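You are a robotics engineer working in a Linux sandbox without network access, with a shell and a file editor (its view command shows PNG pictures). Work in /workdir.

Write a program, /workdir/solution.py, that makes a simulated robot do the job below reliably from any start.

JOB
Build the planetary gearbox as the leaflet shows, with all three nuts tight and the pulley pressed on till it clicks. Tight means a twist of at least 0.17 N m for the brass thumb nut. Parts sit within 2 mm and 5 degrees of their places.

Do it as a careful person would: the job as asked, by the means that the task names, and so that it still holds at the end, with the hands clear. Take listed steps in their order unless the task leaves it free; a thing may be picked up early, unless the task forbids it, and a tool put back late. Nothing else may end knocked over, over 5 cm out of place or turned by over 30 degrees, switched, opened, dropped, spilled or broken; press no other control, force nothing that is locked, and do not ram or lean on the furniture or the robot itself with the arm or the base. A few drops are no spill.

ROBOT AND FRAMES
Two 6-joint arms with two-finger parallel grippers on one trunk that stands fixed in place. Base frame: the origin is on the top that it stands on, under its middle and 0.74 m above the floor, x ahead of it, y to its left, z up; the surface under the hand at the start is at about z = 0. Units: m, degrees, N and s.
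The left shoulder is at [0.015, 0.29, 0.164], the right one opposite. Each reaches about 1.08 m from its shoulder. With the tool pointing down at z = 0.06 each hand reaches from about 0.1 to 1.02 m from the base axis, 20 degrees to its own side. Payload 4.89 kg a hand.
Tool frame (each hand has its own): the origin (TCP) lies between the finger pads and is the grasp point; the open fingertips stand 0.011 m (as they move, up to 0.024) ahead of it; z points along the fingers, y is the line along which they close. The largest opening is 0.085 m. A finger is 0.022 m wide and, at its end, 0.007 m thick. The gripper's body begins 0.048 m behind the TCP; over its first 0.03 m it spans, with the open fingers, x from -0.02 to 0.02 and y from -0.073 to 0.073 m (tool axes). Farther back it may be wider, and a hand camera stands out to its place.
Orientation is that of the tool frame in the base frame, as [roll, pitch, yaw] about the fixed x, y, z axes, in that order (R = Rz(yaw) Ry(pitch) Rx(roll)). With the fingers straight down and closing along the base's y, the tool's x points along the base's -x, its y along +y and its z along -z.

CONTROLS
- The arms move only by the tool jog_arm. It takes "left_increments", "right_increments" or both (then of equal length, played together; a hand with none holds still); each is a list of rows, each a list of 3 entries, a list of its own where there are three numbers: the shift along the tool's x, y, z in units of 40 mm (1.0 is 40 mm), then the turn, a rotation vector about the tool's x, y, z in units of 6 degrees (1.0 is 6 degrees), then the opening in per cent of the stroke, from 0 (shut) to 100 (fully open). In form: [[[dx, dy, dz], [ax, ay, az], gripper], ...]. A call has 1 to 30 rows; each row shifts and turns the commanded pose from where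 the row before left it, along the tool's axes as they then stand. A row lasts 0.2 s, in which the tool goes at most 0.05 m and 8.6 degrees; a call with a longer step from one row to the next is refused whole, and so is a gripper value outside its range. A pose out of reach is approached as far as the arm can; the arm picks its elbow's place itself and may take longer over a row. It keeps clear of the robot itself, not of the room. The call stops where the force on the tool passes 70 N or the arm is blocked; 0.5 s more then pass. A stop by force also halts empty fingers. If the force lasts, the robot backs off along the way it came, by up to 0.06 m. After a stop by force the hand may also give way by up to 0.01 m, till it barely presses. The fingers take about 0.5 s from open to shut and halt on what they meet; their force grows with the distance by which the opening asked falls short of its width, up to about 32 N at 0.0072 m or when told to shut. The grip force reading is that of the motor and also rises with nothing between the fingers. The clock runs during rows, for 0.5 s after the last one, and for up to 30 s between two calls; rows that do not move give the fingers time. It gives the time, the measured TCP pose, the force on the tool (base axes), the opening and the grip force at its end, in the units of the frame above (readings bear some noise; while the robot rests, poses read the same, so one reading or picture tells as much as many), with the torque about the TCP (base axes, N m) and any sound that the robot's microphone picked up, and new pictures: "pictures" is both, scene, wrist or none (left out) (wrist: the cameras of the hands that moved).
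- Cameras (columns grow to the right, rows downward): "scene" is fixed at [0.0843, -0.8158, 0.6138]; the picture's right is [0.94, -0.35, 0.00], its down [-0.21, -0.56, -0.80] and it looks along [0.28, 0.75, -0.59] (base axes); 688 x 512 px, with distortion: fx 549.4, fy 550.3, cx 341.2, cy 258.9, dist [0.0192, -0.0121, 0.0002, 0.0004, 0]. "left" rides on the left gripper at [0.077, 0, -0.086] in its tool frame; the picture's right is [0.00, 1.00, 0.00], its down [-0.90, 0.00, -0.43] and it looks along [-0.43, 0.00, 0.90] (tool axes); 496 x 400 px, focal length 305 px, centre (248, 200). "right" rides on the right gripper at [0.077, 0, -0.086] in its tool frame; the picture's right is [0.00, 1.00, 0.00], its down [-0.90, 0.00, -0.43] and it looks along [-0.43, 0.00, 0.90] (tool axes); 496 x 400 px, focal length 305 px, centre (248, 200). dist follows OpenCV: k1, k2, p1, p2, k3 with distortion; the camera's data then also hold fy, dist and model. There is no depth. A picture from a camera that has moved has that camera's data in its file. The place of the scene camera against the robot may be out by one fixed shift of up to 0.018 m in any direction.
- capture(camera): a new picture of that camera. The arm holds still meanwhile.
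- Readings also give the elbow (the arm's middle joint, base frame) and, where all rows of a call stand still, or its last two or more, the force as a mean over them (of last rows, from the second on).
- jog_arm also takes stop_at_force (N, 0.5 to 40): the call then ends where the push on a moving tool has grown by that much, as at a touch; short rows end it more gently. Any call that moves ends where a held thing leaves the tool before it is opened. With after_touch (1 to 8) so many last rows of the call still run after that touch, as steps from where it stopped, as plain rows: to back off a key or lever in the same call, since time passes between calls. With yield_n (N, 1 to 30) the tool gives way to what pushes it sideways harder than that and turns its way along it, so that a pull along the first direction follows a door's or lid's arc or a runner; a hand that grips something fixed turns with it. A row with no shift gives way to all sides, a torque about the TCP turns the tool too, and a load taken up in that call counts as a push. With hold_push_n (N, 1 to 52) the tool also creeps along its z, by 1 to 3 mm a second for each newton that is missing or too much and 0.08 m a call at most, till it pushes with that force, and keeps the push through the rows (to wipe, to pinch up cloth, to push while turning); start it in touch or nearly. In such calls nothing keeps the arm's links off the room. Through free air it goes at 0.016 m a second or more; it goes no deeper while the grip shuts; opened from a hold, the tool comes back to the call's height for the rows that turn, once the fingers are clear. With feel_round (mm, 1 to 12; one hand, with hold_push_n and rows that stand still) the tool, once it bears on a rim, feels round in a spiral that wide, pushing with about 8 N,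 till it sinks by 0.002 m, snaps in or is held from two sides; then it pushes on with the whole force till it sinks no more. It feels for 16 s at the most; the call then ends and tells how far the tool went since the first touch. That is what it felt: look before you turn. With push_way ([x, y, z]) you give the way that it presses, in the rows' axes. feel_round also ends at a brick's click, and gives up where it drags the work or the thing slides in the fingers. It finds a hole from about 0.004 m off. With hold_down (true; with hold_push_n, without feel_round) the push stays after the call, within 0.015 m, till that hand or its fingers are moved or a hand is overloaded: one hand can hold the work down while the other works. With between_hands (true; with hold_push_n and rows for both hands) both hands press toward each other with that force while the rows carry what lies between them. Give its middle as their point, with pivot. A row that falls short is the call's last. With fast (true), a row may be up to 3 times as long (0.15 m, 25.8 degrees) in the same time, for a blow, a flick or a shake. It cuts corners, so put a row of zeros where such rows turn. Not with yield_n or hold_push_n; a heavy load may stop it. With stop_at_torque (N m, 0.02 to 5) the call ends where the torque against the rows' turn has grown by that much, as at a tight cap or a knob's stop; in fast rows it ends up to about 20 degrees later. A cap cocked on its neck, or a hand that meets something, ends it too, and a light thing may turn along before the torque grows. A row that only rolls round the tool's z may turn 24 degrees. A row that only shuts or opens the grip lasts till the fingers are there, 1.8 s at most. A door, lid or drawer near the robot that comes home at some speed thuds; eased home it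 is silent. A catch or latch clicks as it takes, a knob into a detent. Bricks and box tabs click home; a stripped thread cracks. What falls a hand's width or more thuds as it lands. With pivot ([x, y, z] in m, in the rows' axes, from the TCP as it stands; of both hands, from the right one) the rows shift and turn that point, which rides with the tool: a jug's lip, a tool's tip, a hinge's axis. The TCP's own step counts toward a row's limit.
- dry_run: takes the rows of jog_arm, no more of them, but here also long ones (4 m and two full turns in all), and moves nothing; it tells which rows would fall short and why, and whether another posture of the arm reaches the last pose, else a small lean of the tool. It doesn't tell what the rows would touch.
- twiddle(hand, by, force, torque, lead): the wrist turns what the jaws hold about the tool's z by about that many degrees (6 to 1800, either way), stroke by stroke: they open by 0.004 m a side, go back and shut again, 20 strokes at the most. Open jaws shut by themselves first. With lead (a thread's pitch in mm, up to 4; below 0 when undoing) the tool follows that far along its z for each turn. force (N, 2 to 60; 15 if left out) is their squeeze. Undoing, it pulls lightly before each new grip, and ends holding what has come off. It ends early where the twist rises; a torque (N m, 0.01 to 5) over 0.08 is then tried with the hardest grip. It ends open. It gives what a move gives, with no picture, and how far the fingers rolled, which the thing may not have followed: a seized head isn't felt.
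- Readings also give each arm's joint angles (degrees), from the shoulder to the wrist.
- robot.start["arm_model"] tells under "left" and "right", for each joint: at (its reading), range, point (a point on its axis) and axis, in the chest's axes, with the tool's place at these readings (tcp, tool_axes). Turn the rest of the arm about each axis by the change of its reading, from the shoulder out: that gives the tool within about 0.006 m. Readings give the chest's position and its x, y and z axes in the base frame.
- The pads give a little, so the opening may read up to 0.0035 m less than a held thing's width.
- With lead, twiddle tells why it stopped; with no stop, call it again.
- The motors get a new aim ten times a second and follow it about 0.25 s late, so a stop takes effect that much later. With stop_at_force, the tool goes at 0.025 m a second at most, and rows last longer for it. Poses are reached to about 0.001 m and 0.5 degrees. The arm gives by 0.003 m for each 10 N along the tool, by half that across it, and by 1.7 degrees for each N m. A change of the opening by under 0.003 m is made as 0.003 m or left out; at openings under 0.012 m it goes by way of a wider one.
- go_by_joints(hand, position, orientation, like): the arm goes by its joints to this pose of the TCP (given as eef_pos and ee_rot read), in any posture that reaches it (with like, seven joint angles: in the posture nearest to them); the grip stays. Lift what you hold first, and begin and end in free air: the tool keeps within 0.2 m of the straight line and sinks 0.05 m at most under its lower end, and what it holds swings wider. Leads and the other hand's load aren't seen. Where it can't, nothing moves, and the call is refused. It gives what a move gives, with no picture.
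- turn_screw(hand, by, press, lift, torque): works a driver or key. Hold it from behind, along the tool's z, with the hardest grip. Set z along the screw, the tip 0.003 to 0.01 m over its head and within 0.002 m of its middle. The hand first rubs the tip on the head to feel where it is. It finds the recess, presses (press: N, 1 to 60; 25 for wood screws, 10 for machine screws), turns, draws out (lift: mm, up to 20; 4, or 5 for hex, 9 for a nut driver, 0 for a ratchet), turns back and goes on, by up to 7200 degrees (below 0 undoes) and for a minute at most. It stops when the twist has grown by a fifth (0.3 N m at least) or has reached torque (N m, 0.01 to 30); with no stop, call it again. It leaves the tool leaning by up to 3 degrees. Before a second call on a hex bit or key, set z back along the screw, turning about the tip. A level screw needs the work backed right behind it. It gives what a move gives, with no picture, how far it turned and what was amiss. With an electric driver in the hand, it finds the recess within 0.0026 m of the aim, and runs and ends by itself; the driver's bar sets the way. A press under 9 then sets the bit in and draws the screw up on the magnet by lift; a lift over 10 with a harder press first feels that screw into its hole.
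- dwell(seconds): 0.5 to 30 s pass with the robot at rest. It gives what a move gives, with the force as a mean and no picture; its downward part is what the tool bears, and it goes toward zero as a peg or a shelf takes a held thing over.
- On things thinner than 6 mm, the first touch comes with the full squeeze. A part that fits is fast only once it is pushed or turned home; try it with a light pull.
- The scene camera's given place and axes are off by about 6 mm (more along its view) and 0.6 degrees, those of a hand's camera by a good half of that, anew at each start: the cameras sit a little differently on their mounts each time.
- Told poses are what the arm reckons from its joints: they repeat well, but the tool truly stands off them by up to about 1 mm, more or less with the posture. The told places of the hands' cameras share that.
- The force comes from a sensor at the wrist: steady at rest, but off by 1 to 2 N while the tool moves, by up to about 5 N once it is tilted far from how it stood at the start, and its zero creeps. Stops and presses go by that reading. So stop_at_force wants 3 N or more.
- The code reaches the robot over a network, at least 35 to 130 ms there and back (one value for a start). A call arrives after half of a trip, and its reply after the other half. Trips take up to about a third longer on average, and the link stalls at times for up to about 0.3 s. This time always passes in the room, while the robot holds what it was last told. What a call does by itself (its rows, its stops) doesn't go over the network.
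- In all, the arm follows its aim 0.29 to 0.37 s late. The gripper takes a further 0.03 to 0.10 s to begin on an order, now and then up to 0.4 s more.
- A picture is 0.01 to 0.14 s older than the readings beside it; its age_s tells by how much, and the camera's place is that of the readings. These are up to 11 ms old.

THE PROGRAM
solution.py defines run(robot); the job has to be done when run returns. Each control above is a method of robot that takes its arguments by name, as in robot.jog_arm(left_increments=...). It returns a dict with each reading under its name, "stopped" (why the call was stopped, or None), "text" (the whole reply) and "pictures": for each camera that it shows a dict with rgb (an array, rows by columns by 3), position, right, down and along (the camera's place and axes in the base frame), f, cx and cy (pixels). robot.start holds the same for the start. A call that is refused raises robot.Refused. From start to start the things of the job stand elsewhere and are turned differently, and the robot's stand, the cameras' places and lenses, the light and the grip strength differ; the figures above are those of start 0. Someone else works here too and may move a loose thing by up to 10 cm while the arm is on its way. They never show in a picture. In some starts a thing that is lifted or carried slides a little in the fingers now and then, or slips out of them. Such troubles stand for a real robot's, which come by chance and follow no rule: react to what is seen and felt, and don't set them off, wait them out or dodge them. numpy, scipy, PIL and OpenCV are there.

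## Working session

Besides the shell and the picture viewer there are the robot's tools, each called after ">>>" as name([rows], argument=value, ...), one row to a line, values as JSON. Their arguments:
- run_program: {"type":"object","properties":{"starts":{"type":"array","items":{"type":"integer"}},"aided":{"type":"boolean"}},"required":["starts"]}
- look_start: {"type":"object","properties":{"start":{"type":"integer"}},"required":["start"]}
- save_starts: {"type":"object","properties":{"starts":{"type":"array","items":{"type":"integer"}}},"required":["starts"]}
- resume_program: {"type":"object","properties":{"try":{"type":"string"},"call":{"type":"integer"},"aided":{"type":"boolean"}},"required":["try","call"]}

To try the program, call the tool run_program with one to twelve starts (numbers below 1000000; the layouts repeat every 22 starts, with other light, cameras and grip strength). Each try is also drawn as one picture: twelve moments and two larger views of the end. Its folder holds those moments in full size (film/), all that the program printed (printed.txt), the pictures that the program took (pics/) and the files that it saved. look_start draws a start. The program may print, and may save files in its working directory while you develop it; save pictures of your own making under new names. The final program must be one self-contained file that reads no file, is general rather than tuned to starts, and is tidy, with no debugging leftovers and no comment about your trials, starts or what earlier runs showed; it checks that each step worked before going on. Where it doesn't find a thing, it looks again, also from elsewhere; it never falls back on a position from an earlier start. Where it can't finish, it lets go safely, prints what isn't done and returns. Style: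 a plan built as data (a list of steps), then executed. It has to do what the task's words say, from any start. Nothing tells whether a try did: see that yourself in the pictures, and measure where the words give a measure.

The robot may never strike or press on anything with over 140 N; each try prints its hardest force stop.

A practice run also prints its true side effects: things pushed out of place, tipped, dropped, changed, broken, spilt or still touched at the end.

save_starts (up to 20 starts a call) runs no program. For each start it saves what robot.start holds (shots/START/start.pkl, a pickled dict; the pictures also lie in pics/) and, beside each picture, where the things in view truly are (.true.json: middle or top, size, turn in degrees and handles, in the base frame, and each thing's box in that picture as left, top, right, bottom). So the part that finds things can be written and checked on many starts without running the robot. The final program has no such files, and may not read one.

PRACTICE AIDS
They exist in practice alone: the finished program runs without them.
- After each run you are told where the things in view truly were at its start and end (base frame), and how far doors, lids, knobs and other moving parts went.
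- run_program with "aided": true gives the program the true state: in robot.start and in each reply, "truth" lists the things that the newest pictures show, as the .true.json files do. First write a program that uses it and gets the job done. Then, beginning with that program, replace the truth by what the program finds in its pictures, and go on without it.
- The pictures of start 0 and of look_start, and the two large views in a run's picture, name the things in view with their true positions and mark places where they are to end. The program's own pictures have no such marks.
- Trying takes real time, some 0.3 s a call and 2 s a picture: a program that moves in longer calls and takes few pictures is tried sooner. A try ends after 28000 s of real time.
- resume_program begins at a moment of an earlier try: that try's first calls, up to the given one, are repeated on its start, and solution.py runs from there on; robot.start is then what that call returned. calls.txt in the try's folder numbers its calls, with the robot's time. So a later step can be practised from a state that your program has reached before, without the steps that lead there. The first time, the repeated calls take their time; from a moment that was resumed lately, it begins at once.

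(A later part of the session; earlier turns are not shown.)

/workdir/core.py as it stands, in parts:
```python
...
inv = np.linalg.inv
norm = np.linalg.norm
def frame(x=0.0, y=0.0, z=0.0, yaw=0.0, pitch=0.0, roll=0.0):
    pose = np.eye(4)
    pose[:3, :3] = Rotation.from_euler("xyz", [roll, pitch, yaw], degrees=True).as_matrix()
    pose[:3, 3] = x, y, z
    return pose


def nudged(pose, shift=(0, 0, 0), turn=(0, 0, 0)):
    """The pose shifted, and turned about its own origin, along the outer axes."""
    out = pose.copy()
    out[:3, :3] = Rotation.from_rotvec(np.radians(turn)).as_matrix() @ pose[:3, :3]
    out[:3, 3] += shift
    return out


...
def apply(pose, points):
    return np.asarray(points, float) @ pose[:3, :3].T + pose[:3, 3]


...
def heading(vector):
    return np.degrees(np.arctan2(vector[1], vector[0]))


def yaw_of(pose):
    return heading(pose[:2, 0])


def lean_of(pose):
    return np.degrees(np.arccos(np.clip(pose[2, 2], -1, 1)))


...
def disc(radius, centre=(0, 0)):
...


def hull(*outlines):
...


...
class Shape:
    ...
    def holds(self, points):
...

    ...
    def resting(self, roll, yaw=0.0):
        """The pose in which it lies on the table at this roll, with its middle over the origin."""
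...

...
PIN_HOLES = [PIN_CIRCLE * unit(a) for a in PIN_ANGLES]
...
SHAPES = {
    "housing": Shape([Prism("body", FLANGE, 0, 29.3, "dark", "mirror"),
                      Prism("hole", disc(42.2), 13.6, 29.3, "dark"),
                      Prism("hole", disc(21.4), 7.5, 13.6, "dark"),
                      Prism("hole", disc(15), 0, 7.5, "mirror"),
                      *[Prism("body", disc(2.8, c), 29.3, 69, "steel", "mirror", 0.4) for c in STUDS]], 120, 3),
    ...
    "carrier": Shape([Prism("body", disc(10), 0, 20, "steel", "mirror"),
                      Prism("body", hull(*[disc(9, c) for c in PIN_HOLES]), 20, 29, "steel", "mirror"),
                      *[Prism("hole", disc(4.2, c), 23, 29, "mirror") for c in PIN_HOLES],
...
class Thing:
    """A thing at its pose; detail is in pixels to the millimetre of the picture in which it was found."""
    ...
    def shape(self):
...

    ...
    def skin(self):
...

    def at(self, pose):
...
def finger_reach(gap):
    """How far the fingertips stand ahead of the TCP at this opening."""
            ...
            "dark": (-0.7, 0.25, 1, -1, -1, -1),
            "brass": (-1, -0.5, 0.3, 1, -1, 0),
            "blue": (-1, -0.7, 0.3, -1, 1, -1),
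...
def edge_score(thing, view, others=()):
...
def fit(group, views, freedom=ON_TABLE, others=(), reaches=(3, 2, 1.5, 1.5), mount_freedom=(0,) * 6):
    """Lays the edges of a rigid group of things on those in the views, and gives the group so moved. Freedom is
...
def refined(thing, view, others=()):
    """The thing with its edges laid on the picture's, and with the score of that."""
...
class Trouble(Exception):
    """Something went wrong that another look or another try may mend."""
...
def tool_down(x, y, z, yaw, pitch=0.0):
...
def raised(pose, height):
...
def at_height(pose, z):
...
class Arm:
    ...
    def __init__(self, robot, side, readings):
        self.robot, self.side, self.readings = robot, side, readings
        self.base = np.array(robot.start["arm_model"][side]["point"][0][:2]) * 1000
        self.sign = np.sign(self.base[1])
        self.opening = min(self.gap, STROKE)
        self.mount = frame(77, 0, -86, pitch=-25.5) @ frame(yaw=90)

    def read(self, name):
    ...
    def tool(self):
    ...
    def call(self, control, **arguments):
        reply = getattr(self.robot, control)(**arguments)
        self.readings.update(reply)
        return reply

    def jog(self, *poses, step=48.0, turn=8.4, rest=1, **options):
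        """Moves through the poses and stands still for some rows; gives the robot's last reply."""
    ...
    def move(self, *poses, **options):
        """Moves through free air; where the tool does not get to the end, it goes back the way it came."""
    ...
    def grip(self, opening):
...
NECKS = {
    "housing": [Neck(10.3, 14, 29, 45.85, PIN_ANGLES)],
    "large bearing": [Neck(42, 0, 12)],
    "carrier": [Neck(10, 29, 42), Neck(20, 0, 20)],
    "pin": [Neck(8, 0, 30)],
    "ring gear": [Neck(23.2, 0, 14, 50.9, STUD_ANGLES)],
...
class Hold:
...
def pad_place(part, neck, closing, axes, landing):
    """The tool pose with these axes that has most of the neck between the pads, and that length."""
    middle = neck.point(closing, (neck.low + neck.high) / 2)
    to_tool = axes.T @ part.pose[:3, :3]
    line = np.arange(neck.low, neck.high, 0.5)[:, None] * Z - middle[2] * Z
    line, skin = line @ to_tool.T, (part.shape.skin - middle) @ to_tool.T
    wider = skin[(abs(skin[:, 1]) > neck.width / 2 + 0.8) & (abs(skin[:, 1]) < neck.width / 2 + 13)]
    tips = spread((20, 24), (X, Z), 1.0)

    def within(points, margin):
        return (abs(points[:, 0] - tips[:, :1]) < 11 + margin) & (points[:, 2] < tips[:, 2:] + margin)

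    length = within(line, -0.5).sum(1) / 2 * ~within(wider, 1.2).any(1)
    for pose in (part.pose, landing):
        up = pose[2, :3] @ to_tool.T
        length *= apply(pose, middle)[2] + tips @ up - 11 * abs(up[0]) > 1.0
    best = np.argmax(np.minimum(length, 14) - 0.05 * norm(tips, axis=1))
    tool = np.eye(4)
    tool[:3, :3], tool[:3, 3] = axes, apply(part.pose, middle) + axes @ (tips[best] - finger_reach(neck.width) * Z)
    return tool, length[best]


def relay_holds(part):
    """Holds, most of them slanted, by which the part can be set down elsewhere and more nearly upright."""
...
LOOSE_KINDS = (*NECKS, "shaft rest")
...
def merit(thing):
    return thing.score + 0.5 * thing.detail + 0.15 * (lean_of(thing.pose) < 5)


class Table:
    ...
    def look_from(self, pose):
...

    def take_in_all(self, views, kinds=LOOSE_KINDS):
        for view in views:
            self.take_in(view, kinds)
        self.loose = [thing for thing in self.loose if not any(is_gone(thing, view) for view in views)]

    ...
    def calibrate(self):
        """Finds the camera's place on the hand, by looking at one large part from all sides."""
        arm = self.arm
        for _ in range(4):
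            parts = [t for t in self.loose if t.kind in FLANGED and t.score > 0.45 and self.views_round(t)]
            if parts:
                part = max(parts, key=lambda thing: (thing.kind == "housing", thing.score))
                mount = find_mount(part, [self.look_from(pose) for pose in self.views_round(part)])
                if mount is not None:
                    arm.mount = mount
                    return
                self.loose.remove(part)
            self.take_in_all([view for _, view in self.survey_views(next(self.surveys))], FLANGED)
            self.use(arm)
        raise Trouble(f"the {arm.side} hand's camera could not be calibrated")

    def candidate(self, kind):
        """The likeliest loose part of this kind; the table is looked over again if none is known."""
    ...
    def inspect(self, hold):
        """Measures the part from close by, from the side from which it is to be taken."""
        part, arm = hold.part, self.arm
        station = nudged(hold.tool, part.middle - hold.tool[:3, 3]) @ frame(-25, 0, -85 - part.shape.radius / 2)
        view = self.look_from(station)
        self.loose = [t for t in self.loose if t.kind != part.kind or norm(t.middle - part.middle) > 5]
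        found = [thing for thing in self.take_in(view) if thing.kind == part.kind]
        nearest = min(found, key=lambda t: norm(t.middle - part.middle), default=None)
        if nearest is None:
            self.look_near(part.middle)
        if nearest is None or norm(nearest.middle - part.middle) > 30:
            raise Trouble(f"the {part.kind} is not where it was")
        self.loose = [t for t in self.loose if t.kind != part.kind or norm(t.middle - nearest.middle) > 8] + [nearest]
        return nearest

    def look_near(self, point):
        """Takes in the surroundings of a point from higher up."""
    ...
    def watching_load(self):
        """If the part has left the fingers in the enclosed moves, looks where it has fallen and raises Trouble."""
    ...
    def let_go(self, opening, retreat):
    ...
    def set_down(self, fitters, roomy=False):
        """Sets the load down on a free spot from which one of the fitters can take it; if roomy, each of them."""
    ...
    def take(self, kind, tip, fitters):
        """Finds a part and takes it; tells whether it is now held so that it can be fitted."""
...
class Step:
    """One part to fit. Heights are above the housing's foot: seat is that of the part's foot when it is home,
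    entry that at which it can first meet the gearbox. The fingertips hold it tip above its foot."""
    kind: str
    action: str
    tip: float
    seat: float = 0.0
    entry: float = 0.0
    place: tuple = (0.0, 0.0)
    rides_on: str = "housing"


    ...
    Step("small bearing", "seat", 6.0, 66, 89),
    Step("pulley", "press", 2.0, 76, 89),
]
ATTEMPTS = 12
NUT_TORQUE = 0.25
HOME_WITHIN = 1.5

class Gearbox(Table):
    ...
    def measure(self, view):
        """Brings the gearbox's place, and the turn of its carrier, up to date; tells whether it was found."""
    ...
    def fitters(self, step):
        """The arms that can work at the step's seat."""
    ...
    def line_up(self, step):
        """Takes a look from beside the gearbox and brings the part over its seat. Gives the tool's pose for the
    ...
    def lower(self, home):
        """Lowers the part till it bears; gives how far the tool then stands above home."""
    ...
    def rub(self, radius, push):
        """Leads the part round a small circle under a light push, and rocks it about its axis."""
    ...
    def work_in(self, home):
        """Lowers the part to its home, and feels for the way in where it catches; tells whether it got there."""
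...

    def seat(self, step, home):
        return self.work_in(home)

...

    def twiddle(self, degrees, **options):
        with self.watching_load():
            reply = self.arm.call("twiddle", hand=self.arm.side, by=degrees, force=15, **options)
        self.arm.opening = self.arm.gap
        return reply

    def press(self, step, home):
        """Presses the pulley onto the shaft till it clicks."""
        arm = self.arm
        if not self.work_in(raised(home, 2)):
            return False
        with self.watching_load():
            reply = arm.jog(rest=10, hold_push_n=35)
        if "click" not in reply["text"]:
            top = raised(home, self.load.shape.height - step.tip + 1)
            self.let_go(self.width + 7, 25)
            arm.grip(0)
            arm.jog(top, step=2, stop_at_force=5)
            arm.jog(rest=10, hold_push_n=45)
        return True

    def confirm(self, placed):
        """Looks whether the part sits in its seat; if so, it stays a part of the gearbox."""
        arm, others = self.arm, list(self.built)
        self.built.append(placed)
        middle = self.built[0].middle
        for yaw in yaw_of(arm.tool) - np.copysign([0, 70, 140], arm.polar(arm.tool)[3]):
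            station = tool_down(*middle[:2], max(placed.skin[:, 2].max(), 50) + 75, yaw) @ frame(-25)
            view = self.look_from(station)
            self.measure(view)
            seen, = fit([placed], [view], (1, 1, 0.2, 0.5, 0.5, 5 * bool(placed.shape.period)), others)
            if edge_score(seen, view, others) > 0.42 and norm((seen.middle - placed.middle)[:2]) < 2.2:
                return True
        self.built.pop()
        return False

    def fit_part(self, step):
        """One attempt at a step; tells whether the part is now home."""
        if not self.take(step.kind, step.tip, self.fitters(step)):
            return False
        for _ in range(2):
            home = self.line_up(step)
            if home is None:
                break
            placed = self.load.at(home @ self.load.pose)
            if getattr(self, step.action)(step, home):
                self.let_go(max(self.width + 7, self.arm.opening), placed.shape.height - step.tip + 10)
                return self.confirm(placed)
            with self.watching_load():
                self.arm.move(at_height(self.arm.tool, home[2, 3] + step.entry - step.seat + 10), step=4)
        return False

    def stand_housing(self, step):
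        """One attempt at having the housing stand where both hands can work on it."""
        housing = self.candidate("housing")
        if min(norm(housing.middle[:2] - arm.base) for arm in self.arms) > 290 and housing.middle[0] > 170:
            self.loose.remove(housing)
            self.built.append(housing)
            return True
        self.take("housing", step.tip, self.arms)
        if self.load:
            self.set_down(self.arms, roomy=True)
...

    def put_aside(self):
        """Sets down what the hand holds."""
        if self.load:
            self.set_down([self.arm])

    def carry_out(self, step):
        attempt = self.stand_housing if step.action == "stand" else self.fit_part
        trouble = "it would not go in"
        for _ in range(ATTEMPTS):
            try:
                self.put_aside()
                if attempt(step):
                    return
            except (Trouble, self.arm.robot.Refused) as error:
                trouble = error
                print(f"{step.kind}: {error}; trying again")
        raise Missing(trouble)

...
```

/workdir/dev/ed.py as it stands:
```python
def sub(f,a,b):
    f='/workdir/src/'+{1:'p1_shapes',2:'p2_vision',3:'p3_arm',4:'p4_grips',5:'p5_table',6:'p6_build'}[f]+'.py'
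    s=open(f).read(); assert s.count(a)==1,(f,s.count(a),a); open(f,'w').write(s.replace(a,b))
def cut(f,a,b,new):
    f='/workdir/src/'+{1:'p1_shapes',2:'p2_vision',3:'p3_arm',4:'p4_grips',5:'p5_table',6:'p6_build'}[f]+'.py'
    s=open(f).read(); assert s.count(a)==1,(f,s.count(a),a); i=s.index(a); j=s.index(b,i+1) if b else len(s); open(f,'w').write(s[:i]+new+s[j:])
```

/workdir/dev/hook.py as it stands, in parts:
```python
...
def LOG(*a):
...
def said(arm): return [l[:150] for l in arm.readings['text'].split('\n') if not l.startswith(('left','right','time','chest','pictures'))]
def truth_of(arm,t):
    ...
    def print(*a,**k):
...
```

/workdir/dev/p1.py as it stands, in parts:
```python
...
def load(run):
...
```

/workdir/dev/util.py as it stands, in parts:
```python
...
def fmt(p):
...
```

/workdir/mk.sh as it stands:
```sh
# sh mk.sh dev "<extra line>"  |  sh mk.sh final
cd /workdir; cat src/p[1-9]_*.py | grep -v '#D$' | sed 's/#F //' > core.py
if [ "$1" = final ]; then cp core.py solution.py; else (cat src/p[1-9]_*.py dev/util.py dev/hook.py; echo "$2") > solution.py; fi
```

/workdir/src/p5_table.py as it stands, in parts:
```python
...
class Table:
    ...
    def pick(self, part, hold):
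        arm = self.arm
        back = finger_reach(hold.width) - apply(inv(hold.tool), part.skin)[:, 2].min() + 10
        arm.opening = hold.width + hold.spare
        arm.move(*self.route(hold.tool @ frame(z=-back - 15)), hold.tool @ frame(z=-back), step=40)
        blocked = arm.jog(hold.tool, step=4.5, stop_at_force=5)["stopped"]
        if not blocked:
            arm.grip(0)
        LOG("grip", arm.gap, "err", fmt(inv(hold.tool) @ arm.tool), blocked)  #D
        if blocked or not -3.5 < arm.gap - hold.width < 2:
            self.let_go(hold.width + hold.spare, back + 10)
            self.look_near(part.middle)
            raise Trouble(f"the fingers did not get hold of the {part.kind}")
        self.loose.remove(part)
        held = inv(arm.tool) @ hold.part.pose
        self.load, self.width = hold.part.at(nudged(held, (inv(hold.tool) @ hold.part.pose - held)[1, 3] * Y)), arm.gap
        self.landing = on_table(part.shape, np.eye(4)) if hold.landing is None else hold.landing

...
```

View /workdir/v/sv.png

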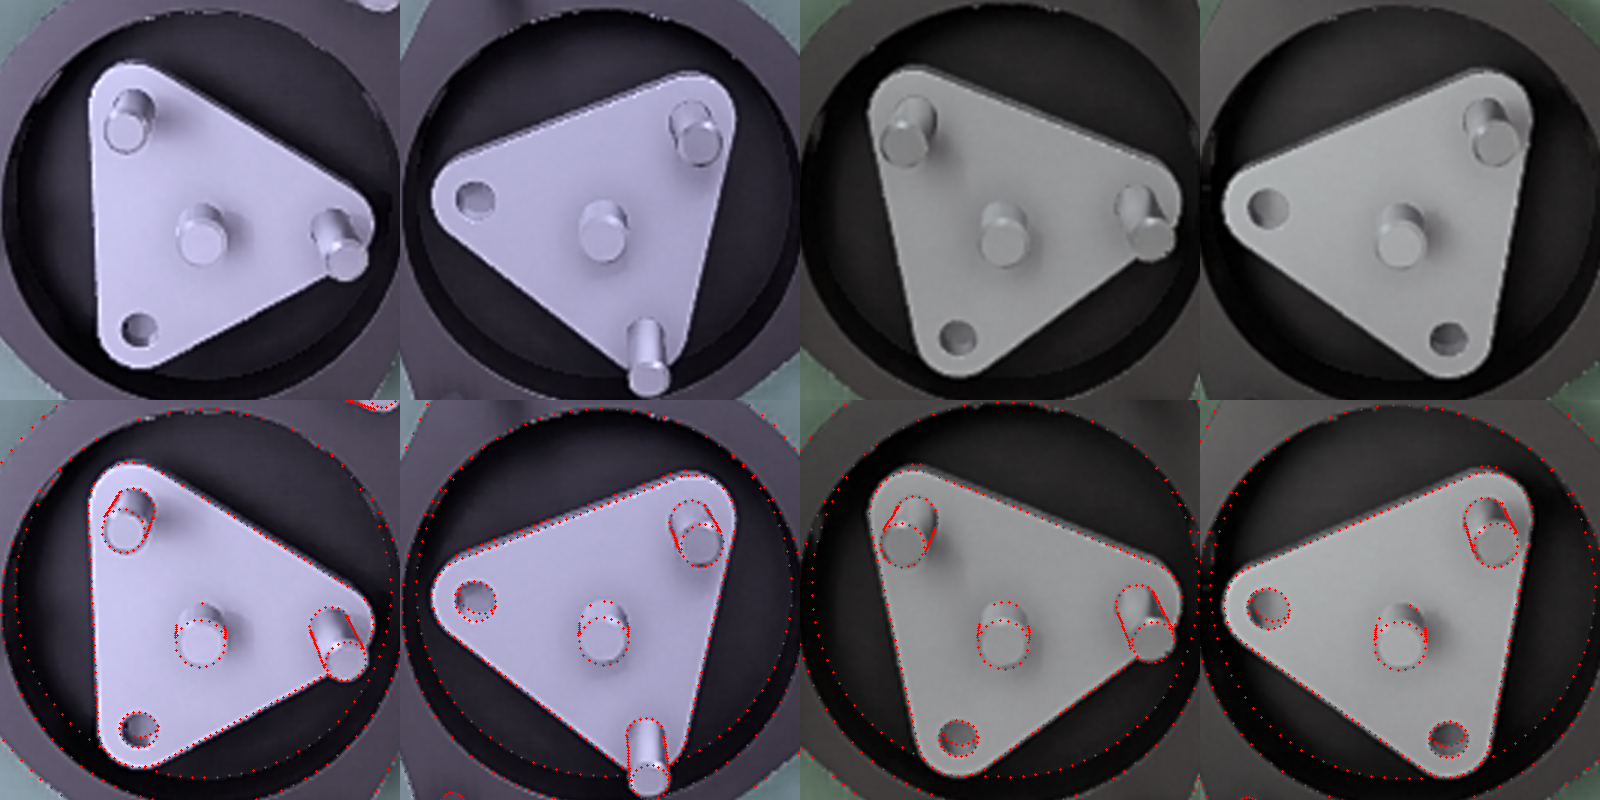

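```bash
cd /workdir/dev && python - <<'E'
from ed import *
sub(1,"hull(*[disc(9, c) for c in PIN_HOLES])","hull(*[disc(9.4, c) for c in PIN_HOLES])")
sub(2,'"brass": (-1, -0.5, 0.3, 1, -1, 0)','"brass": (-1, 0, 0.3, 1, -1, 0)')
sub(3,"""        self.readings.update(reply)
        return reply""","""        self.readings.update(reply)
        self.clicked |= "snap" in reply["text"] or "click" in reply["text"]
        return reply""")
sub(3,"""        self.mount = frame(77""","""        self.clicked = False
        self.mount = frame(77""")
sub(4,"""    length = within(line, -0.5).sum(1) / 2 * ~within(wider, 1.2).any(1)
""","""    corners = np.array(list(itertools.product((-12, 0, 12), np.array([-4, 4]) + np.array([-0.5, 0.5]) * neck.width, (1.5,))))
    length = within(line, -0.5).sum(1) / 2 * ~within(wider, 1.2).any(1)
    length *= ~part.shape.holds(middle + (tips[:, None] + corners) @ to_tool).any(1)
""")
sub(5,"return thing.score + 0.5 * thing.detail + 0.15 * (lean_of(thing.pose) < 5)","return (thing.score + 0.1 * (lean_of(thing.pose) < 5)) * (1 + 0.4 * thing.detail)")
sub(5,"""    def take_in_all(self, views, kinds=LOOSE_KINDS):
        for view""","""    def take_in_all(self, views, kinds=LOOSE_KINDS):
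        \"\"\"Takes in a survey; what it shows overrules what was known before.\"\"\"
        self.loose = [replace(thing, score=thing.score / 2, detail=0) if thing.kind in kinds else thing for thing in self.loose]
        for view""")
sub(5,"""        nearest = min(found, key=lambda t: norm(t.middle - part.middle), default=None)
        if nearest is None:
            self.look_near(part.middle)
        if nearest is None or norm(nearest.middle - part.middle) > 30:
            raise Trouble(f"the {part.kind} is not where it was")
        self.loose = [t for t in self.loose if t.kind != part.kind or norm(t.middle - nearest.middle) > 8] + [nearest]
""","""        found += [thing for thing in [refined(part, view)] if thing.score > 0.55]
        near = [thing for thing in found if norm(thing.middle - part.middle) < 30]
        if not near:
            if not found:
                self.look_near(part.middle)
            raise Trouble(f"the {part.kind} is not where it was")
        nearest = max(near, key=lambda thing: thing.score)
        self.loose = [thing for thing in self.loose if norm(thing.middle - nearest.middle) > 8] + [nearest]
""")
sub(5,"""        self.loose.remove(part)
        held =""","""        self.loose.remove(part)
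        arm.clicked = False
        held =""")
sub(5,'''LOG("grip", arm.gap,''','''LOG("grip", round(arm.gap, 1), arm.read("grasp_force"),''')
sub(6,"    tip: float\n","    tip: float = 0.0\n")
sub(6,"""    Step("pulley", "press", 2.0, 76, 89),
""","""    Step("pulley", "seat", 3.0, 78, 89),
    Step("pulley", "press"),
""")
sub(6,"NUT_TORQUE = 0.25\n","NUT_TORQUES = (0.24, 0.2)\nPRESS_FORCES = (20, 32, 45)\n")
cut(6,"    def seat(self, step, home):","    def twiddle(",'''    def push_home(self, step, home):
        """Works the part in, with a last firm push if it stops just short."""
        if not self.work_in(home):
            return False
        if self.arm.tool[2, 3] - home[2, 3] > HOME_WITHIN / 2:
            self.rub(0.5, 12)
            self.lower(home)
        return True

    def run_down(self, step, home):
        """Runs the nut down its stud and tightens it; if it binds on the way, takes it off again."""
        arm, torque = self.arm, NUT_TORQUES[0]
        if not self.work_in(raised(home, step.entry - step.seat - 1.2)):
            return False
        for _ in range(7):
            stopped = self.twiddle(1800, lead=1.0, torque=torque)["stopped"]
            LOG("twiddled", fmt(inv(home) @ arm.tool), said(arm), arm.read("wrist_torque"))  #D
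            if stopped and arm.tool[2, 3] - home[2, 3] > 2:
                break
            if stopped and "torque asked for" in stopped:
                return True
            torque = NUT_TORQUES[1] if stopped else torque
            arm.move(at_height(arm.tool, max(home[2, 3], arm.tool[2, 3])))
        for _ in range(4):
            self.twiddle(-1800, lead=-1.0)
            LOG("undone", fmt(inv(home) @ arm.tool), said(arm))  #D
            if arm.gap < self.width + 2:
                break
        arm.grip(0)
        return False

''')
cut(6,"    def press(self, step, home):","    def put_aside(",'''    def confirm(self, placed):
        """Looks whether the part sits in its seat; if so, it stays a part of the gearbox."""
        arm, others = self.arm, list(self.built)
        self.built.append(placed)
        middle, height = self.built[0].middle[:2], max(placed.skin[:, 2].max(), 50) + 75
        inward = heading(middle - placed.middle[:2])
        stations = [tool_down(*middle, height, yaw) @ frame(-25) for yaw in (yaw_of(arm.tool), *inward + np.array([0, 50, -50, 110]))]
        for station in [stations[0], *filter(arm.suits, stations[1:])]:
            view = self.look_from(station)
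            self.measure(view)
            seen, = fit([placed], [view], (1, 1, 0.2, 0.5, 0.5, 5 * bool(placed.shape.period)), others)
            LOG("placed", fmt(inv(placed.pose) @ seen.pose), round(edge_score(seen, view, others), 2), truth_of(arm, placed))  #D
            if edge_score(seen, view, others) > 0.42 and norm((seen.middle - placed.middle)[:2]) < 2.2:
                return True
        self.built.pop()
        return False

    def fit_part(self, step, insert):
        """Takes the step's part, inserts it and checks that it is home."""
        if not self.take(step.kind, step.tip, self.fitters(step)):
            return False
        for _ in range(2):
            home = self.line_up(step)
            if home is None:
                break
            placed = self.load.at(home @ self.load.pose)
            if insert(step, home):
                self.let_go(max(self.width + 7, self.arm.opening), placed.shape.height - step.tip + 10)
                return self.confirm(placed)
            with self.watching_load():
                self.arm.move(at_height(self.arm.tool, home[2, 3] + step.entry - step.seat + 10), step=4)
        return False

    # ---- the actions of the plan: each makes one attempt, and tells whether the step is done

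    def stand(self, step):
        """Has the housing stand where both hands can work on it."""
        housing = self.candidate("housing")
        if min(norm(housing.middle[:2] - arm.base) for arm in self.arms) > 290 and housing.middle[0] > 170:
            self.loose.remove(housing)
            self.built.append(housing)
            return True
        self.take("housing", step.tip, self.arms)
        if self.load:
            self.set_down(self.arms, roomy=True)
        return False

    def seat(self, step):
        return self.fit_part(step, self.push_home)

    def screw(self, step):
        return self.fit_part(step, self.run_down)

    def press(self, step):
        """Presses the part on with the shut fingertips, harder each time, till it has clicked."""
        arm, part = self.arm, self.part(step.kind)
        touch = tool_down(*part.middle[:2], part.skin[:, 2].max() + finger_reach(0), yaw_of(arm.tool))
        arm.grip(0)
        arm.move(at_height(touch, arm.tool[2, 3]), raised(touch, 8))
        arm.jog(raised(touch, -4), step=1.6, rest=2, stop_at_force=5)
        LOG("touched", fmt(inv(touch) @ arm.tool), arm.read("wrist_force"), arm.clicked)  #D
        for force in PRESS_FORCES:
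            arm.jog(rest=10, hold_push_n=force)
            LOG("pressed", force, fmt(inv(touch) @ arm.tool), arm.read("wrist_force"), arm.clicked)  #D
            if arm.clicked:
                break
        arm.jog(raised(touch, 60), step=20)
        return arm.clicked

''')
sub(6,"""        attempt = self.stand_housing if step.action == "stand" else self.fit_part
        trouble = "it would not go in"
""","""        attempt, trouble = getattr(self, step.action), f"the {step.kind} would not go home"
""")
E
cd /workdir && sh mk.sh dev "" && cat dev/p4.py; cat > dev/x1.py <<'E'
from p1 import *
t=Thing('housing',frame(118.2,229.3,0,86)); t0=time.time()
H=list(relay_holds(t)); print(len(H),time.time()-t0)
for h in sorted(H,key=lambda h:h.cost)[:40:4]:
    tip=finger_reach(h.width); print(fmt(h.tool),round(h.cost,1),apply(h.tool,[(-11,0,tip),(11,0,tip)])[:,2].round(1))
for k in NECKS:
  for roll in (0,*SHAPES[k].falls):
    t0=time.time(); H=list(relay_holds(Thing(k,nudged(SHAPES[k].resting(roll,20),[300,0,0])))); print(k,roll,len(H),round(min([h.cost for h in H],default=-1),1),'%.1fs'%(time.time()-t0),end='; ')
E
cd dev && python x1.py
```

```text
from p1 import *
for kind,roll in (('thumb nut',180),('thumb nut',90),('thumb nut',48),('planet gear',180)):
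    s=SHAPES[kind]; part=Thing(kind,nudged(s.resting(roll,20),[350,100,0])); t=time.time()
    H=sorted(relay_holds(part),key=lambda h:h.cost); print(kind,roll,len(H),'%.1fs'%(time.time()-t))
    for h in H[:4]: print('  ',round(h.cost,1),fmt(h.tool),round(lean_of(h.landing)),round(180-lean_of(h.landing@inv(h.part.pose)@h.tool)))
30 0.11151003837585449
(98.10 270.51 40.20 | r0.0 p0.0 y26.0) 12.0 [15.5 15.5]
(163.94 226.10 40.20 | r0.0 p0.0 y-94.0) 12.0 [15.5 15.5]
(95.31 189.44 42.80 | r0.0 p-25.0 y146.0) 14.1 [15.8 25.1]
(164.39 232.54 42.43 | r0.0 p25.0 y86.0) 14.1 [24.7 15.4]
(89.82 193.14 42.80 | r0.0 p25.0 y146.0) 14.1 [25.1 15.8]
(99.48 186.62 42.14 | r0.0 p-35.0 y146.0) 16.1 [15.6 28.2]
(87.47 194.72 42.47 | r0.0 p35.0 y146.0) 16.1 [28.5 15.9]
(164.64 236.15 44.60 | r0.0 p35.0 y86.0) 17.6 [30.7 18.1]
housing 0 30 12.0 0.1s; large bearing 0 216 12.0 0.3s; large bearing 90 128 18.8 0.2s; carrier 0 216 12.0 1.4s; carrier -57 94 14.7 0.4s; carrier -143 64 37.2 0.4s; pin 0 216 12.0 0.4s; pin 90 128 22.0 0.2s; ring gear 0 54 12.0 0.1s; planet gear 0 432 12.0 0.9s; planet gear 90 112 18.8 0.2s; planet gear 180 288 48.7 1.1s; sun gear 0 216 12.0 0.5s; sun gear 100 58 20.3 0.1s; cover 0 216 12.5 0.5s; thumb nut 0 216 12.0 0.3s; thumb nut 48 80 13.9 0.1s; thumb nut 90 96 19.5 0.1s; thumb nut 180 240 53.5 0.4s; small bearing 0 216 12.0 0.3s; small bearing 90 128 19.6 0.2s; pulley 0 216 12.0 0.3s; pulley 90 128 18.8 0.2s; 
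```

```bash
cd /workdir/dev && python - <<'E'
from ed import *
sub(6,'Step("pulley", "seat", 3.0, 78, 89)','Step("pulley", "seat", 2.0, 78, 89)')
sub(5,"""            if not found:
                self.look_near(part.middle)
""","""            self.look_near(part.middle)
""")
E
cd /workdir
sh mk.sh dev "" && python -m pyflakes solution.py 2>/dev/null | head; python -c "import ast;ast.parse(open('solution.py').read())"
```

```text
(no output)
```

>>> run_program(starts=[8,15,14,16], aided=true)

```text
start 8: the program ran to its end; ended at 402 s after 140 calls; force stops 0; side effects: none; picture: runs/017_start8/film.png
truly, at the start (base frame, m): gearbox housing middle [0.113, 0.229, 0.034], turned 86.0 degrees; large bearing middle [0.232, 0.016, 0.006], turned -143.0 degrees; planet carrier middle [0.207, 0.103, 0.021], turned 17.0 degrees; planet pin middle [0.482, 0.235, 0.015], turned -107.0 degrees; planet gear middle [0.373, 0.09, 0.011], turned 30.0 degrees; planet pin middle [0.337, 0.289, 0.015], turned 68.0 degrees; planet gear middle [0.373, 0.196, 0.011], turned -70.0 degrees; planet pin middle [0.113, 0.121, 0.015], turned 52.0 degrees; planet gear middle [0.372, -0.067, 0.011], turned 102.0 degrees; ring gear middle [0.112, -0.106, 0.007], turned -79.0 degrees; sun gear middle [0.465, -0.09, 0.03], turned 8.0 degrees; gearbox cover middle [0.443, -0.403, 0.014], turned -172.0 degrees; small bearing middle [0.237, -0.186, 0.005], turned -111.0 degrees; brass thumb nut middle [0.295, -0.017, 0.007], turned 109.0 degrees; brass thumb nut middle [0.313, -0.182, 0.007], turned 32.0 degrees; brass thumb nut middle [0.312, -0.132, 0.007], turned -63.0 degrees
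truly, at the end (base frame, m): gearbox housing middle [0.114, 0.124, 0.034], turned 105.0 degrees; large bearing middle [0.232, 0.016, 0.006], turned -143.0 degrees; planet carrier middle [0.235, 0.089, 0.016], turned 75.0 degrees; planet pin middle [0.482, 0.235, 0.015], turned -107.0 degrees; planet gear middle [0.373, 0.09, 0.011], turned 30.0 degrees; planet pin middle [0.337, 0.289, 0.015], turned 68.0 degrees; planet gear middle [0.373, 0.196, 0.011], turned -70.0 degrees; planet pin middle [0.021, -0.064, 0.004], turned 43.0 degrees; planet gear middle [0.372, -0.067, 0.011], turned 102.0 degrees; ring gear middle [0.112, -0.106, 0.007], turned -79.0 degrees; sun gear middle [0.465, -0.09, 0.03], turned 8.0 degrees; gearbox cover middle [0.443, -0.403, 0.014], turned -172.0 degrees; small bearing middle [0.237, -0.186, 0.005], turned -111.0 degrees; brass thumb nut middle [0.295, -0.017, 0.007], turned 109.0 degrees; brass thumb nut middle [0.313, -0.182, 0.007], turned 32.0 degrees; brass thumb nut middle [0.312, -0.132, 0.007], turned -63.0 degrees
housing: the housing slipped out of the fingers; trying again
housing: the housing slipped out of the fingers; trying again
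housing: the housing slipped out of the fingers; trying again
housing: the housing slipped out of the fingers; trying again
housing: the housing slipped out of the fingers; trying again
housing: the housing slipped out of the fingers; trying again
housing: the housing slipped out of the fingers; trying again
housing: the housing slipped out of the fingers; trying again
housing: the housing slipped out of the fingers; trying again
housing: the housing slipped out of the fingers; trying again
housing: the housing slipped out of the fingers; trying again
housing: the housing slipped out of the fingers; trying again
Stopped: the housing slipped out of the fingers. Not done: housing, large bearing, carrier, pin, pin, pin, ring gear, planet gear, planet gear, planet gear, sun gear, cover, thumb nut, thumb nut, thumb nut, small bearing, pulley, pulley.

start 15: the program ran to its end; ended at 645 s after 284 calls; force stops 0; side effects: none; picture: runs/017_start15/film.png
truly, at the start (base frame, m): gearbox housing middle [0.178, -0.08, 0.034], turned -177.0 degrees; large bearing middle [0.435, 0.256, 0.006], turned -12.0 degrees; planet carrier middle [0.353, 0.368, 0.021], turned 27.0 degrees; planet pin middle [0.472, 0.192, 0.015], turned -108.0 degrees; planet gear middle [0.069, 0.082, 0.011], turned 174.0 degrees; planet pin middle [0.275, 0.09, 0.015], turned 132.0 degrees; planet gear middle [0.347, -0.021, 0.011], turned -56.0 degrees; planet pin middle [0.126, 0.221, 0.015], turned -52.0 degrees; planet gear middle [0.392, 0.102, 0.011], turned -2.0 degrees; ring gear middle [0.311, -0.139, 0.007], turned 88.0 degrees; sun gear middle [0.482, 0.013, 0.03], turned -91.0 degrees; gearbox cover middle [0.511, -0.22, 0.014], turned 92.0 degrees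; small bearing middle [0.083, -0.077, 0.005], turned 106.0 degrees; brass thumb nut middle [0.239, 0.18, 0.007], turned 91.0 degrees; brass thumb nut middle [0.361, 0.036, 0.007], turned 157.0 degrees; brass thumb nut middle [0.419, -0.094, 0.007], turned -75.0 degrees
truly, at the end (base frame, m): gearbox housing middle [0.178, -0.08, 0.034], turned -177.0 degrees; planet carrier middle [0.172, -0.078, 0.022], turned -56.0 degrees; planet pin middle [0.155, -0.089, 0.039], turned -121.0 degrees; planet gear middle [0.15, 0.099, 0.011], turned 174.0 degrees; planet gear middle [0.202, -0.085, 0.041], turned -53.0 degrees; planet pin middle [0.175, -0.047, 0.039], turned -68.0 degrees; planet gear middle [0.176, -0.047, 0.041], turned 18.0 degrees; ring gear middle [0.173, -0.071, 0.037], turned 63.0 degrees; sun gear middle [0.482, 0.013, 0.03], turned -91.0 degrees; gearbox cover middle [0.511, -0.22, 0.014], turned 92.0 degrees; small bearing middle [0.083, -0.077, 0.005], turned 106.0 degrees; brass thumb nut middle [0.239, 0.18, 0.007], turned 91.0 degrees; brass thumb nut middle [0.361, 0.036, 0.007], turned 157.0 degrees; brass thumb nut middle [0.419, -0.094, 0.007], turned -75.0 degrees; belt pulley middle [0.263, 0.039, 0.008], turned -172.0 degrees; gauge rest middle [0.375, 0.81, 0.027], turned -90.0 degrees
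pin: the pin slipped out of the fingers; trying again
Stopped: the planet gear would not go home. Not done: planet gear, sun gear, cover, thumb nut, thumb nut, thumb nut, small bearing, pulley, pulley.

start 14: the program ran to its end; ended at 1112 s after 299 calls; force stops 0; side effects: none; picture: runs/017_start14/film.png
truly, at the start (base frame, m): gearbox housing middle [0.298, 0.066, 0.034], turned -84.0 degrees; large bearing middle [0.414, 0.023, 0.006], turned 11.0 degrees; planet carrier middle [0.449, 0.14, 0.021], turned -9.0 degrees; planet pin middle [0.357, 0.163, 0.015], turned 33.0 degrees; planet pin middle [0.377, 0.235, 0.015], turned 130.0 degrees; planet gear middle [0.45, 0.234, 0.011], turned -93.0 degrees; planet gear middle [0.41, 0.309, 0.011], turned -4.0 degrees; ring gear middle [0.337, -0.113, 0.007], turned -77.0 degrees; sun gear middle [0.156, 0.105, 0.03], turned 148.0 degrees; gearbox cover middle [0.193, -0.151, 0.014], turned -178.0 degrees; small bearing middle [0.171, 0.042, 0.005], turned -73.0 degrees; brass thumb nut middle [0.278, -0.297, 0.007], turned 52.0 degrees; brass thumb nut middle [0.474, -0.012, 0.007], turned 111.0 degrees; brass thumb nut middle [0.222, -0.258, 0.007], turned -164.0 degrees; belt pulley middle [0.155, -0.023, 0.008], turned 23.0 degrees; gearbox leaflet middle [0.613, 0.123, 0.133], turned -91.0 degrees
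truly, at the end (base frame, m): gearbox housing middle [0.296, 0.065, 0.034], turned -84.0 degrees; planet carrier middle [0.284, 0.063, 0.022], turned -81.0 degrees; planet pin middle [0.264, 0.06, 0.039], turned 19.0 degrees; planet gear middle [0.307, 0.043, 0.041], turned -106.0 degrees; planet pin middle [0.301, 0.089, 0.039], turned 64.0 degrees; planet gear middle [0.3, 0.089, 0.041], turned -129.0 degrees; planet pin middle [0.307, 0.043, 0.039], turned -173.0 degrees; planet gear middle [0.264, 0.06, 0.041], turned -58.0 degrees; ring gear middle [0.296, 0.065, 0.037], turned -84.0 degrees; sun gear middle [0.291, 0.064, 0.06], turned 165.0 degrees; gearbox cover middle [0.288, 0.059, 0.058], turned 156.0 degrees; small bearing middle [0.291, 0.064, 0.071], turned -90.0 degrees; brass thumb nut middle [0.269, 0.015, 0.069], turned 76.0 degrees; brass thumb nut middle [0.259, 0.108, 0.069], turned 115.0 degrees; brass thumb nut middle [0.344, 0.07, 0.069], turned -176.0 degrees; belt pulley middle [0.291, 0.064, 0.085], turned 11.0 degrees
The gearbox is built.

start 16: the program ran to its end; ended at 1242 s after 318 calls; force stops 0; side effects: none; picture: runs/017_start16/film.png
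truly, at the start (base frame, m): gearbox housing middle [0.398, 0.041, 0.034], turned 8.0 degrees; large bearing middle [0.159, 0.187, 0.006], turned 45.0 degrees; planet carrier middle [0.279, 0.022, 0.021], turned 12.0 degrees; planet pin middle [0.22, 0.091, 0.015], turned -125.0 degrees; planet gear middle [0.415, 0.231, 0.011], turned 93.0 degrees; planet pin middle [0.4, 0.352, 0.015], turned 123.0 degrees; planet gear middle [0.171, 0.279, 0.011], turned -15.0 degrees; planet pin middle [0.217, 0.237, 0.015], turned 93.0 degrees; planet gear middle [0.245, 0.287, 0.011], turned 169.0 degrees; ring gear middle [0.285, -0.119, 0.007], turned -111.0 degrees; sun gear middle [0.245, 0.157, 0.03], turned -44.0 degrees; gearbox cover middle [0.315, -0.352, 0.014], turned 157.0 degrees; small bearing middle [0.375, -0.234, 0.005], turned -33.0 degrees; brass thumb nut middle [0.116, 0.048, 0.007], turned 177.0 degrees; brass thumb nut middle [0.057, -0.078, 0.007], turned -5.0 degrees; brass thumb nut middle [0.576, -0.199, 0.007], turned 170.0 degrees
truly, at the end (base frame, m): gearbox housing middle [0.396, 0.04, 0.034], turned 8.0 degrees; planet carrier middle [0.398, 0.028, 0.022], turned 10.0 degrees; planet pin middle [0.372, 0.044, 0.039], turned -107.0 degrees; planet gear middle [0.418, 0.052, 0.041], turned 58.0 degrees; planet pin middle [0.418, 0.052, 0.039], turned 124.0 degrees; planet gear middle [0.402, 0.008, 0.041], turned -15.0 degrees; planet pin middle [0.402, 0.008, 0.039], turned 32.0 degrees; planet gear middle [0.372, 0.044, 0.041], turned 155.0 degrees; ring gear middle [0.402, 0.032, 0.037], turned -112.0 degrees; sun gear middle [0.397, 0.035, 0.06], turned -73.0 degrees; gearbox cover middle [0.402, 0.032, 0.058], turned -112.0 degrees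; brass thumb nut middle [0.447, 0.014, 0.069], turned 102.0 degrees; brass thumb nut middle [0.389, 0.088, 0.069], turned -57.0 degrees; brass thumb nut middle [0.355, 0.001, 0.069], turned 171.0 degrees; belt pulley middle [0.397, 0.035, 0.085], turned 18.0 degrees
The gearbox is built.
```

```bash
cd /workdir; cat > dev/sum.sh <<'E'
for r in "$@"; do echo "== $r"; grep -E "=====|rubbed|felt|placed|lowered|PRINT|set down|twiddled|pressed" runs/$r/log.txt | sed -E 's/^\[([0-9]+) ([0-9]+)s [0-9]+r\] //' | awk '/=====/{printf " |%s",$2} /^lowered/{printf " L%.1f",$4} /^rubbed/{printf " R"} /^felt/{printf " FEEL"} /^set down/{printf " relay"} /^twiddled/{printf " T%.1f",$4} /^pressed/{printf " F%s",$2} /^placed/{printf " P%s",$9} /PRINT/{printf " [%s]",substr($0,7,60)}'; echo; done
E
sh dev/sum.sh 017_start14 017_start16 017_start15; grep -hE "touched|pressed|twist" runs/017_start1[46]/log.txt | cut -c1-230; grep -h "\] grip" runs/017*/log.txt | awk '{print $6}' | sort -n | uniq -c | tr '\n' ' '
```

```text
== 017_start14
 |0 |1 L0.1 P0.86 |2 L0.9 P0.76 |3 L1.3 P0.33 P0.57 |4 relay L1.0 P0.29 P0.75 |5 L1.2 P0.58 |6 L-0.2 P0.71 |7 L-0.1 P0.55 |8 L-0.3 P0.59 |9 relay L0.4 P0.54 |10 L0.2 P0.55 |11 L-22.0 R L-6.8 R L0.2 P0.69 |12 relay L-0.5 T-2.6 T0.1 T0.7 P0.74 |13 relay L-0.3 T-1.7 T2.1 T0.7 P0.79 |14 L-0.1 T-2.1 T1.0 T0.5 P0.76 |15 L-8.7 R L0.1 P0.81 |16 L-8.7 R L0.2 P0.8 |17 F20 [The gearbox is built.]
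== 017_start16
 |0 |1 relay L0.5 P0.91 |2 L1.7 P0.82 |3 relay L1.3 P0.76 |4 L-4.5 R L1.0 P0.66 |5 L0.7 P0.7 |6 L0.2 P0.8 |7 relay L0.6 P0.67 |8 relay L0.0 P0.73 |9 L0.2 P0.69 |10 L0.1 P0.7 |11 L-13.8 R L0.8 P0.77 |12 relay L-0.4 T-3.1 T-0.4 T-0.0 P0.79 |13 L-0.3 T-2.8 T0.4 T1.4 P0.84 |14 L-0.2 T-3.1 T-1.8 T0.6 P0.81 |15 L-4.4 R L-0.2 P0.83 |16 L-0.1 P0.84 |17 F20 [The gearbox is built.]
== 017_start15
 |0 |1 L-3.7 R L-0.1 P0.91 |2 L1.4 P0.77 |3 L0.7 P0.71 |4 relay [pin: the pin slipped out of the fingers; trying again] L2.1 P0.39 P0.63 |5 L1.1 P0.46 |6 L-0.2 P0.78 |7 L0.1 P0.62 |8 L0.2 P0.63 |9 relay relay relay relay relay relay relay relay relay relay relay relay [Stopped: the planet gear would not go home. Not done: planet]
[215 659s 1074r] twiddled (-0.22 1.32 0.70 | r-0.2 p0.3 y25.3) ['fingers rolled: 203.0', 'strokes: 4', 'stopped: the twist at the wrist rose to the torque asked for'] [ 0.02  0.04 -0.03]
[243 854s 1546r] twiddled (-0.03 -0.08 0.70 | r0.5 p-0.0 y25.0) ['fingers rolled: 203.0', 'strokes: 4', 'stopped: the twist at the wrist rose to the torque asked for'] [ 0.03  0.06 -0.01]
[262 1034s 1962r] twiddled (-0.43 0.45 0.50 | r0.2 p-0.8 y51.9) ['fingers rolled: 62.0', 'strokes: 3', 'stopped: the twist at the wrist rose to the torque asked for'] [ 0.    0.07 -0.02]
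[296 1102s 2064r] touched (-0.44 0.31 0.84 | r0.3 p-0.2 y-0.1) [0.2 0.  1.3] False
[297 1104s 2077r] pressed 20 (-0.80 0.51 1.84 | r0.3 p-0.1 y0.0) [-2.1 -3.5 18.2] True
[245 721s 1180r] twiddled (0.41 1.09 -0.01 | r0.2 p1.6 y39.4) ['fingers rolled: 201.0', 'strokes: 4', 'stopped: the twist at the wrist rose to the torque asked for'] [ 0.06 -0.11 -0.02]
[262 936s 1691r] twiddled (0.59 0.64 1.39 | r-0.1 p0.5 y-109.4) ['fingers rolled: 427.0', 'strokes: 8', 'stopped: the twist at the wrist rose to the torque asked for'] [-0.02 -0.03  0.01]
[281 1163s 2174r] twiddled (0.91 -1.28 0.60 | r0.6 p-0.3 y-94.2) ['fingers rolled: 506.0', 'strokes: 9', 'stopped: the twist at the wrist rose to the torque asked for'] [ 0.07 -0.06 -0.01]
[315 1232s 2253r] touched (0.26 0.31 0.34 | r0.2 p-0.1 y0.0) [-0.2 -0.1  2.6] False
[316 1234s 2265r] pressed 20 (-0.13 0.14 1.54 | r0.2 p0.0 y0.0) [-3.7 -3.8 20.6] True
      1 24.2       1 24.4       3 24.5       1 24.6       4 24.7       3 24.8       1 24.9       3 25.0       2 25.2       1 25.4       1 25.5       3 27.4       2 27.5       5 27.6       4 27.9       4 28.0       2 28.1       1 28.2       1 28.6       4 38.5       2 38.6       1 38.7       2 38.8       2 39.0       1 39.1       1 40.9       2 41.5       4 41.6       4 41.7       3 41.8       3 41.9       1 42.0       1 42.1       1 42.2 
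```

```bash
cd /workdir && grep -v found runs/017_start8/log.txt | cut -c1-200 | sed -n 3,22p; echo; sed -n '/===== 9/,$p' runs/017_start15/log.txt | grep -v found | cut -c1-200 | head -24
```

```text
[19 75s 96r] ===== 0 housing
[22 96s 112r] hold left (95.12 189.33 42.80 | r0.0 p-25.0 y145.8) 10.3 14 relay part (118.17 229.11 0.00 | r0.0 p0.0 y85.8)
[25 106s 119r] grip 10.8 38.5 err (-1.15 0.20 -0.87 | r0.0 p-0.3 y1.0) None
[27 108s 123r]    said ['stopped in row 5 (left hand): the held thing left the tool; the commanded pose is now the measured one']
[27 108s 123r] SLIP housing (144.74 222.71 64.60 | r-0.1 p-0.4 y92.2) gearbox [] ['stopped in row 5 (left hand): the held thing left the tool; the commanded pose is now the measured one']
[28 111s 128r]   lies ([0.115, 0.22, 0.034], [0.0, 0.069], 90.0, 0)
[28 111s 128r] PRINT housing: the housing slipped out of the fingers; trying again
[31 116s 134r] hold left (100.29 178.77 42.80 | r0.0 p-25.0 y149.6) 10.3 14 relay part (120.63 219.99 0.00 | r0.0 p0.0 y89.6)
[34 125s 141r] grip 10.8 38.6 err (-1.50 0.21 0.18 | r-0.2 p-0.3 y0.5) None
[36 127s 144r]    said ['stopped in row 4 (left hand): the held thing left the tool; the commanded pose is now the measured one']
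[36 127s 144r] SLIP housing (140.65 214.67 64.33 | r-0.1 p-0.3 y94.2) gearbox [] ['stopped in row 4 (left hand): the held thing left the tool; the commanded pose is now the measured one']
[37 130s 149r]   lies ([0.107, 0.217, 0.034], [0.0, 0.069], 94.0, 0)
[37 130s 149r] PRINT housing: the housing slipped out of the fingers; trying again
[40 136s 156r] hold left (94.75 174.97 42.80 | r0.0 p-25.0 y153.7) 10.3 14 relay part (112.09 217.54 0.00 | r0.0 p0.0 y93.7)
[43 145s 162r] grip 10.8 38.7 err (-1.71 0.40 0.30 | r0.2 p-0.2 y0.5) None
[45 147s 164r]    said ['stopped in row 4 (left hand): the held thing left the tool; the commanded pose is now the measured one']
[45 147s 164r] SLIP housing (129.37 213.71 63.60 | r-0.1 p-0.4 y97.4) gearbox [] ['stopped in row 4 (left hand): the held thing left the tool; the commanded pose is now the measured one']
[46 150s 170r]   lies ([0.095, 0.217, 0.034], [0.0, 0.069], 95.0, 0)
[46 150s 170r] PRINT housing: the housing slipped out of the fingers; trying again
[49 156s 176r] hold left (84.60 174.57 42.80 | r0.0 p-25.0 y155.2) 10.3 14 relay part (100.85 217.57 0.00 | r0.0 p0.0 y95.2)

[150 378s 441r] ===== 9 planet gear
[154 393s 460r] hold left (68.49 81.65 38.59 | r0.0 p0.0 y80.8) 18 14 relay part (68.49 81.65 0.00 | r0.0 p0.0 y5.8)
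[157 404s 466r] grip 18.1 27.4 err (0.01 -0.29 -0.01 | r0.1 p0.5 y0.0) None
[160 411s 473r] set down planet gear (150.00 80.00 0.00 | r-0.0 p0.0 y5.8) err (-0.38 -0.51 0.10 | r-0.0 p-0.2 y0.0)
[165 420s 487r] hold left (149.75 80.28 25.70 | r0.0 p0.0 y126.2) 32 14 relay part (149.75 80.28 0.00 | r0.0 p0.0 y6.2)
[168 428s 491r] grip 33.2 27.6 err (0.27 0.51 -0.60 | r-0.3 p-0.1 y0.0) None
[171 433s 495r] set down planet gear (150.00 100.00 0.00 | r-0.0 p0.0 y6.2) err (-0.38 -0.56 0.29 | r-0.0 p0.0 y0.0)
[176 440s 506r] hold left (149.93 99.71 24.70 | r0.0 p0.0 y125.7) 32 14 relay part (149.93 99.71 0.00 | r0.0 p0.0 y5.7)
[179 449s 512r] grip 33.2 27.5 err (-0.25 -0.35 -0.00 | r-0.1 p0.1 y-0.0) None
[182 454s 517r] set down planet gear (150.00 100.00 0.00 | r-0.0 p0.0 y5.7) err (-0.76 0.42 0.30 | r-0.0 p0.0 y0.0)
[187 460s 529r] hold left (147.50 105.04 24.70 | r0.0 p0.0 y125.7) 32 14 relay part (151.00 100.17 0.00 | r-0.0 p0.0 y5.7)
[190 469s 534r] grip 33.2 27.9 err (-0.07 0.20 0.60 | r0.1 p-0.1 y0.0) None
[193 474s 539r] set down planet gear (150.00 100.00 0.00 | r0.0 p0.0 y5.7) err (-0.09 -0.28 -0.10 | r0.0 p-0.0 y0.0)
[198 481s 552r] hold left (150.02 100.01 25.70 | r0.0 p0.0 y125.9) 32 14 relay part (150.02 100.01 0.00 | r0.0 p0.0 y5.9)
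[201 490s 557r] grip 33.2 27.4 err (-0.05 0.06 0.10 | r0.2 p-0.2 y0.3) None
[204 495s 563r] set down planet gear (150.00 100.00 0.00 | r-0.0 p0.0 y5.9) err (-0.78 0.05 0.10 | r-0.0 p0.0 y-0.0)
[209 501s 574r] hold left (150.54 99.59 25.70 | r0.0 p0.0 y126.3) 32 14 relay part (150.54 99.59 0.00 | r0.0 p0.0 y6.3)
[212 510s 578r] grip 33.2 27.9 err (0.45 -0.59 -0.40 | r0.0 p0.2 y0.2) None
[215 514s 583r] set down planet gear (150.00 100.00 0.00 | r-0.0 p0.0 y6.3) err (0.06 0.49 0.20 | r-0.0 p0.0 y-0.0)
[220 521s 593r] hold left (146.81 105.65 24.70 | r0.0 p0.0 y126.2) 32 14 relay part (150.36 100.81 0.00 | r-0.0 p0.0 y6.2)
[223 530s 598r] grip 33.2 28.0 err (0.11 0.44 -0.00 | r0.1 p0.0 y0.1) None
[226 535s 604r] set down planet gear (150.00 100.00 0.00 | r0.0 p0.0 y6.2) err (0.01 0.22 0.30 | r0.0 p-0.0 y0.0)
[231 542s 615r] hold left (150.22 100.00 24.70 | r0.0 p0.0 y126.3) 32 14 relay part (150.22 100.00 0.00 | r0.0 p0.0 y6.3)
[234 550s 620r] grip 33.2 27.4 err (0.03 0.12 0.50 | r-0.1 p0.1 y-0.1) None
```

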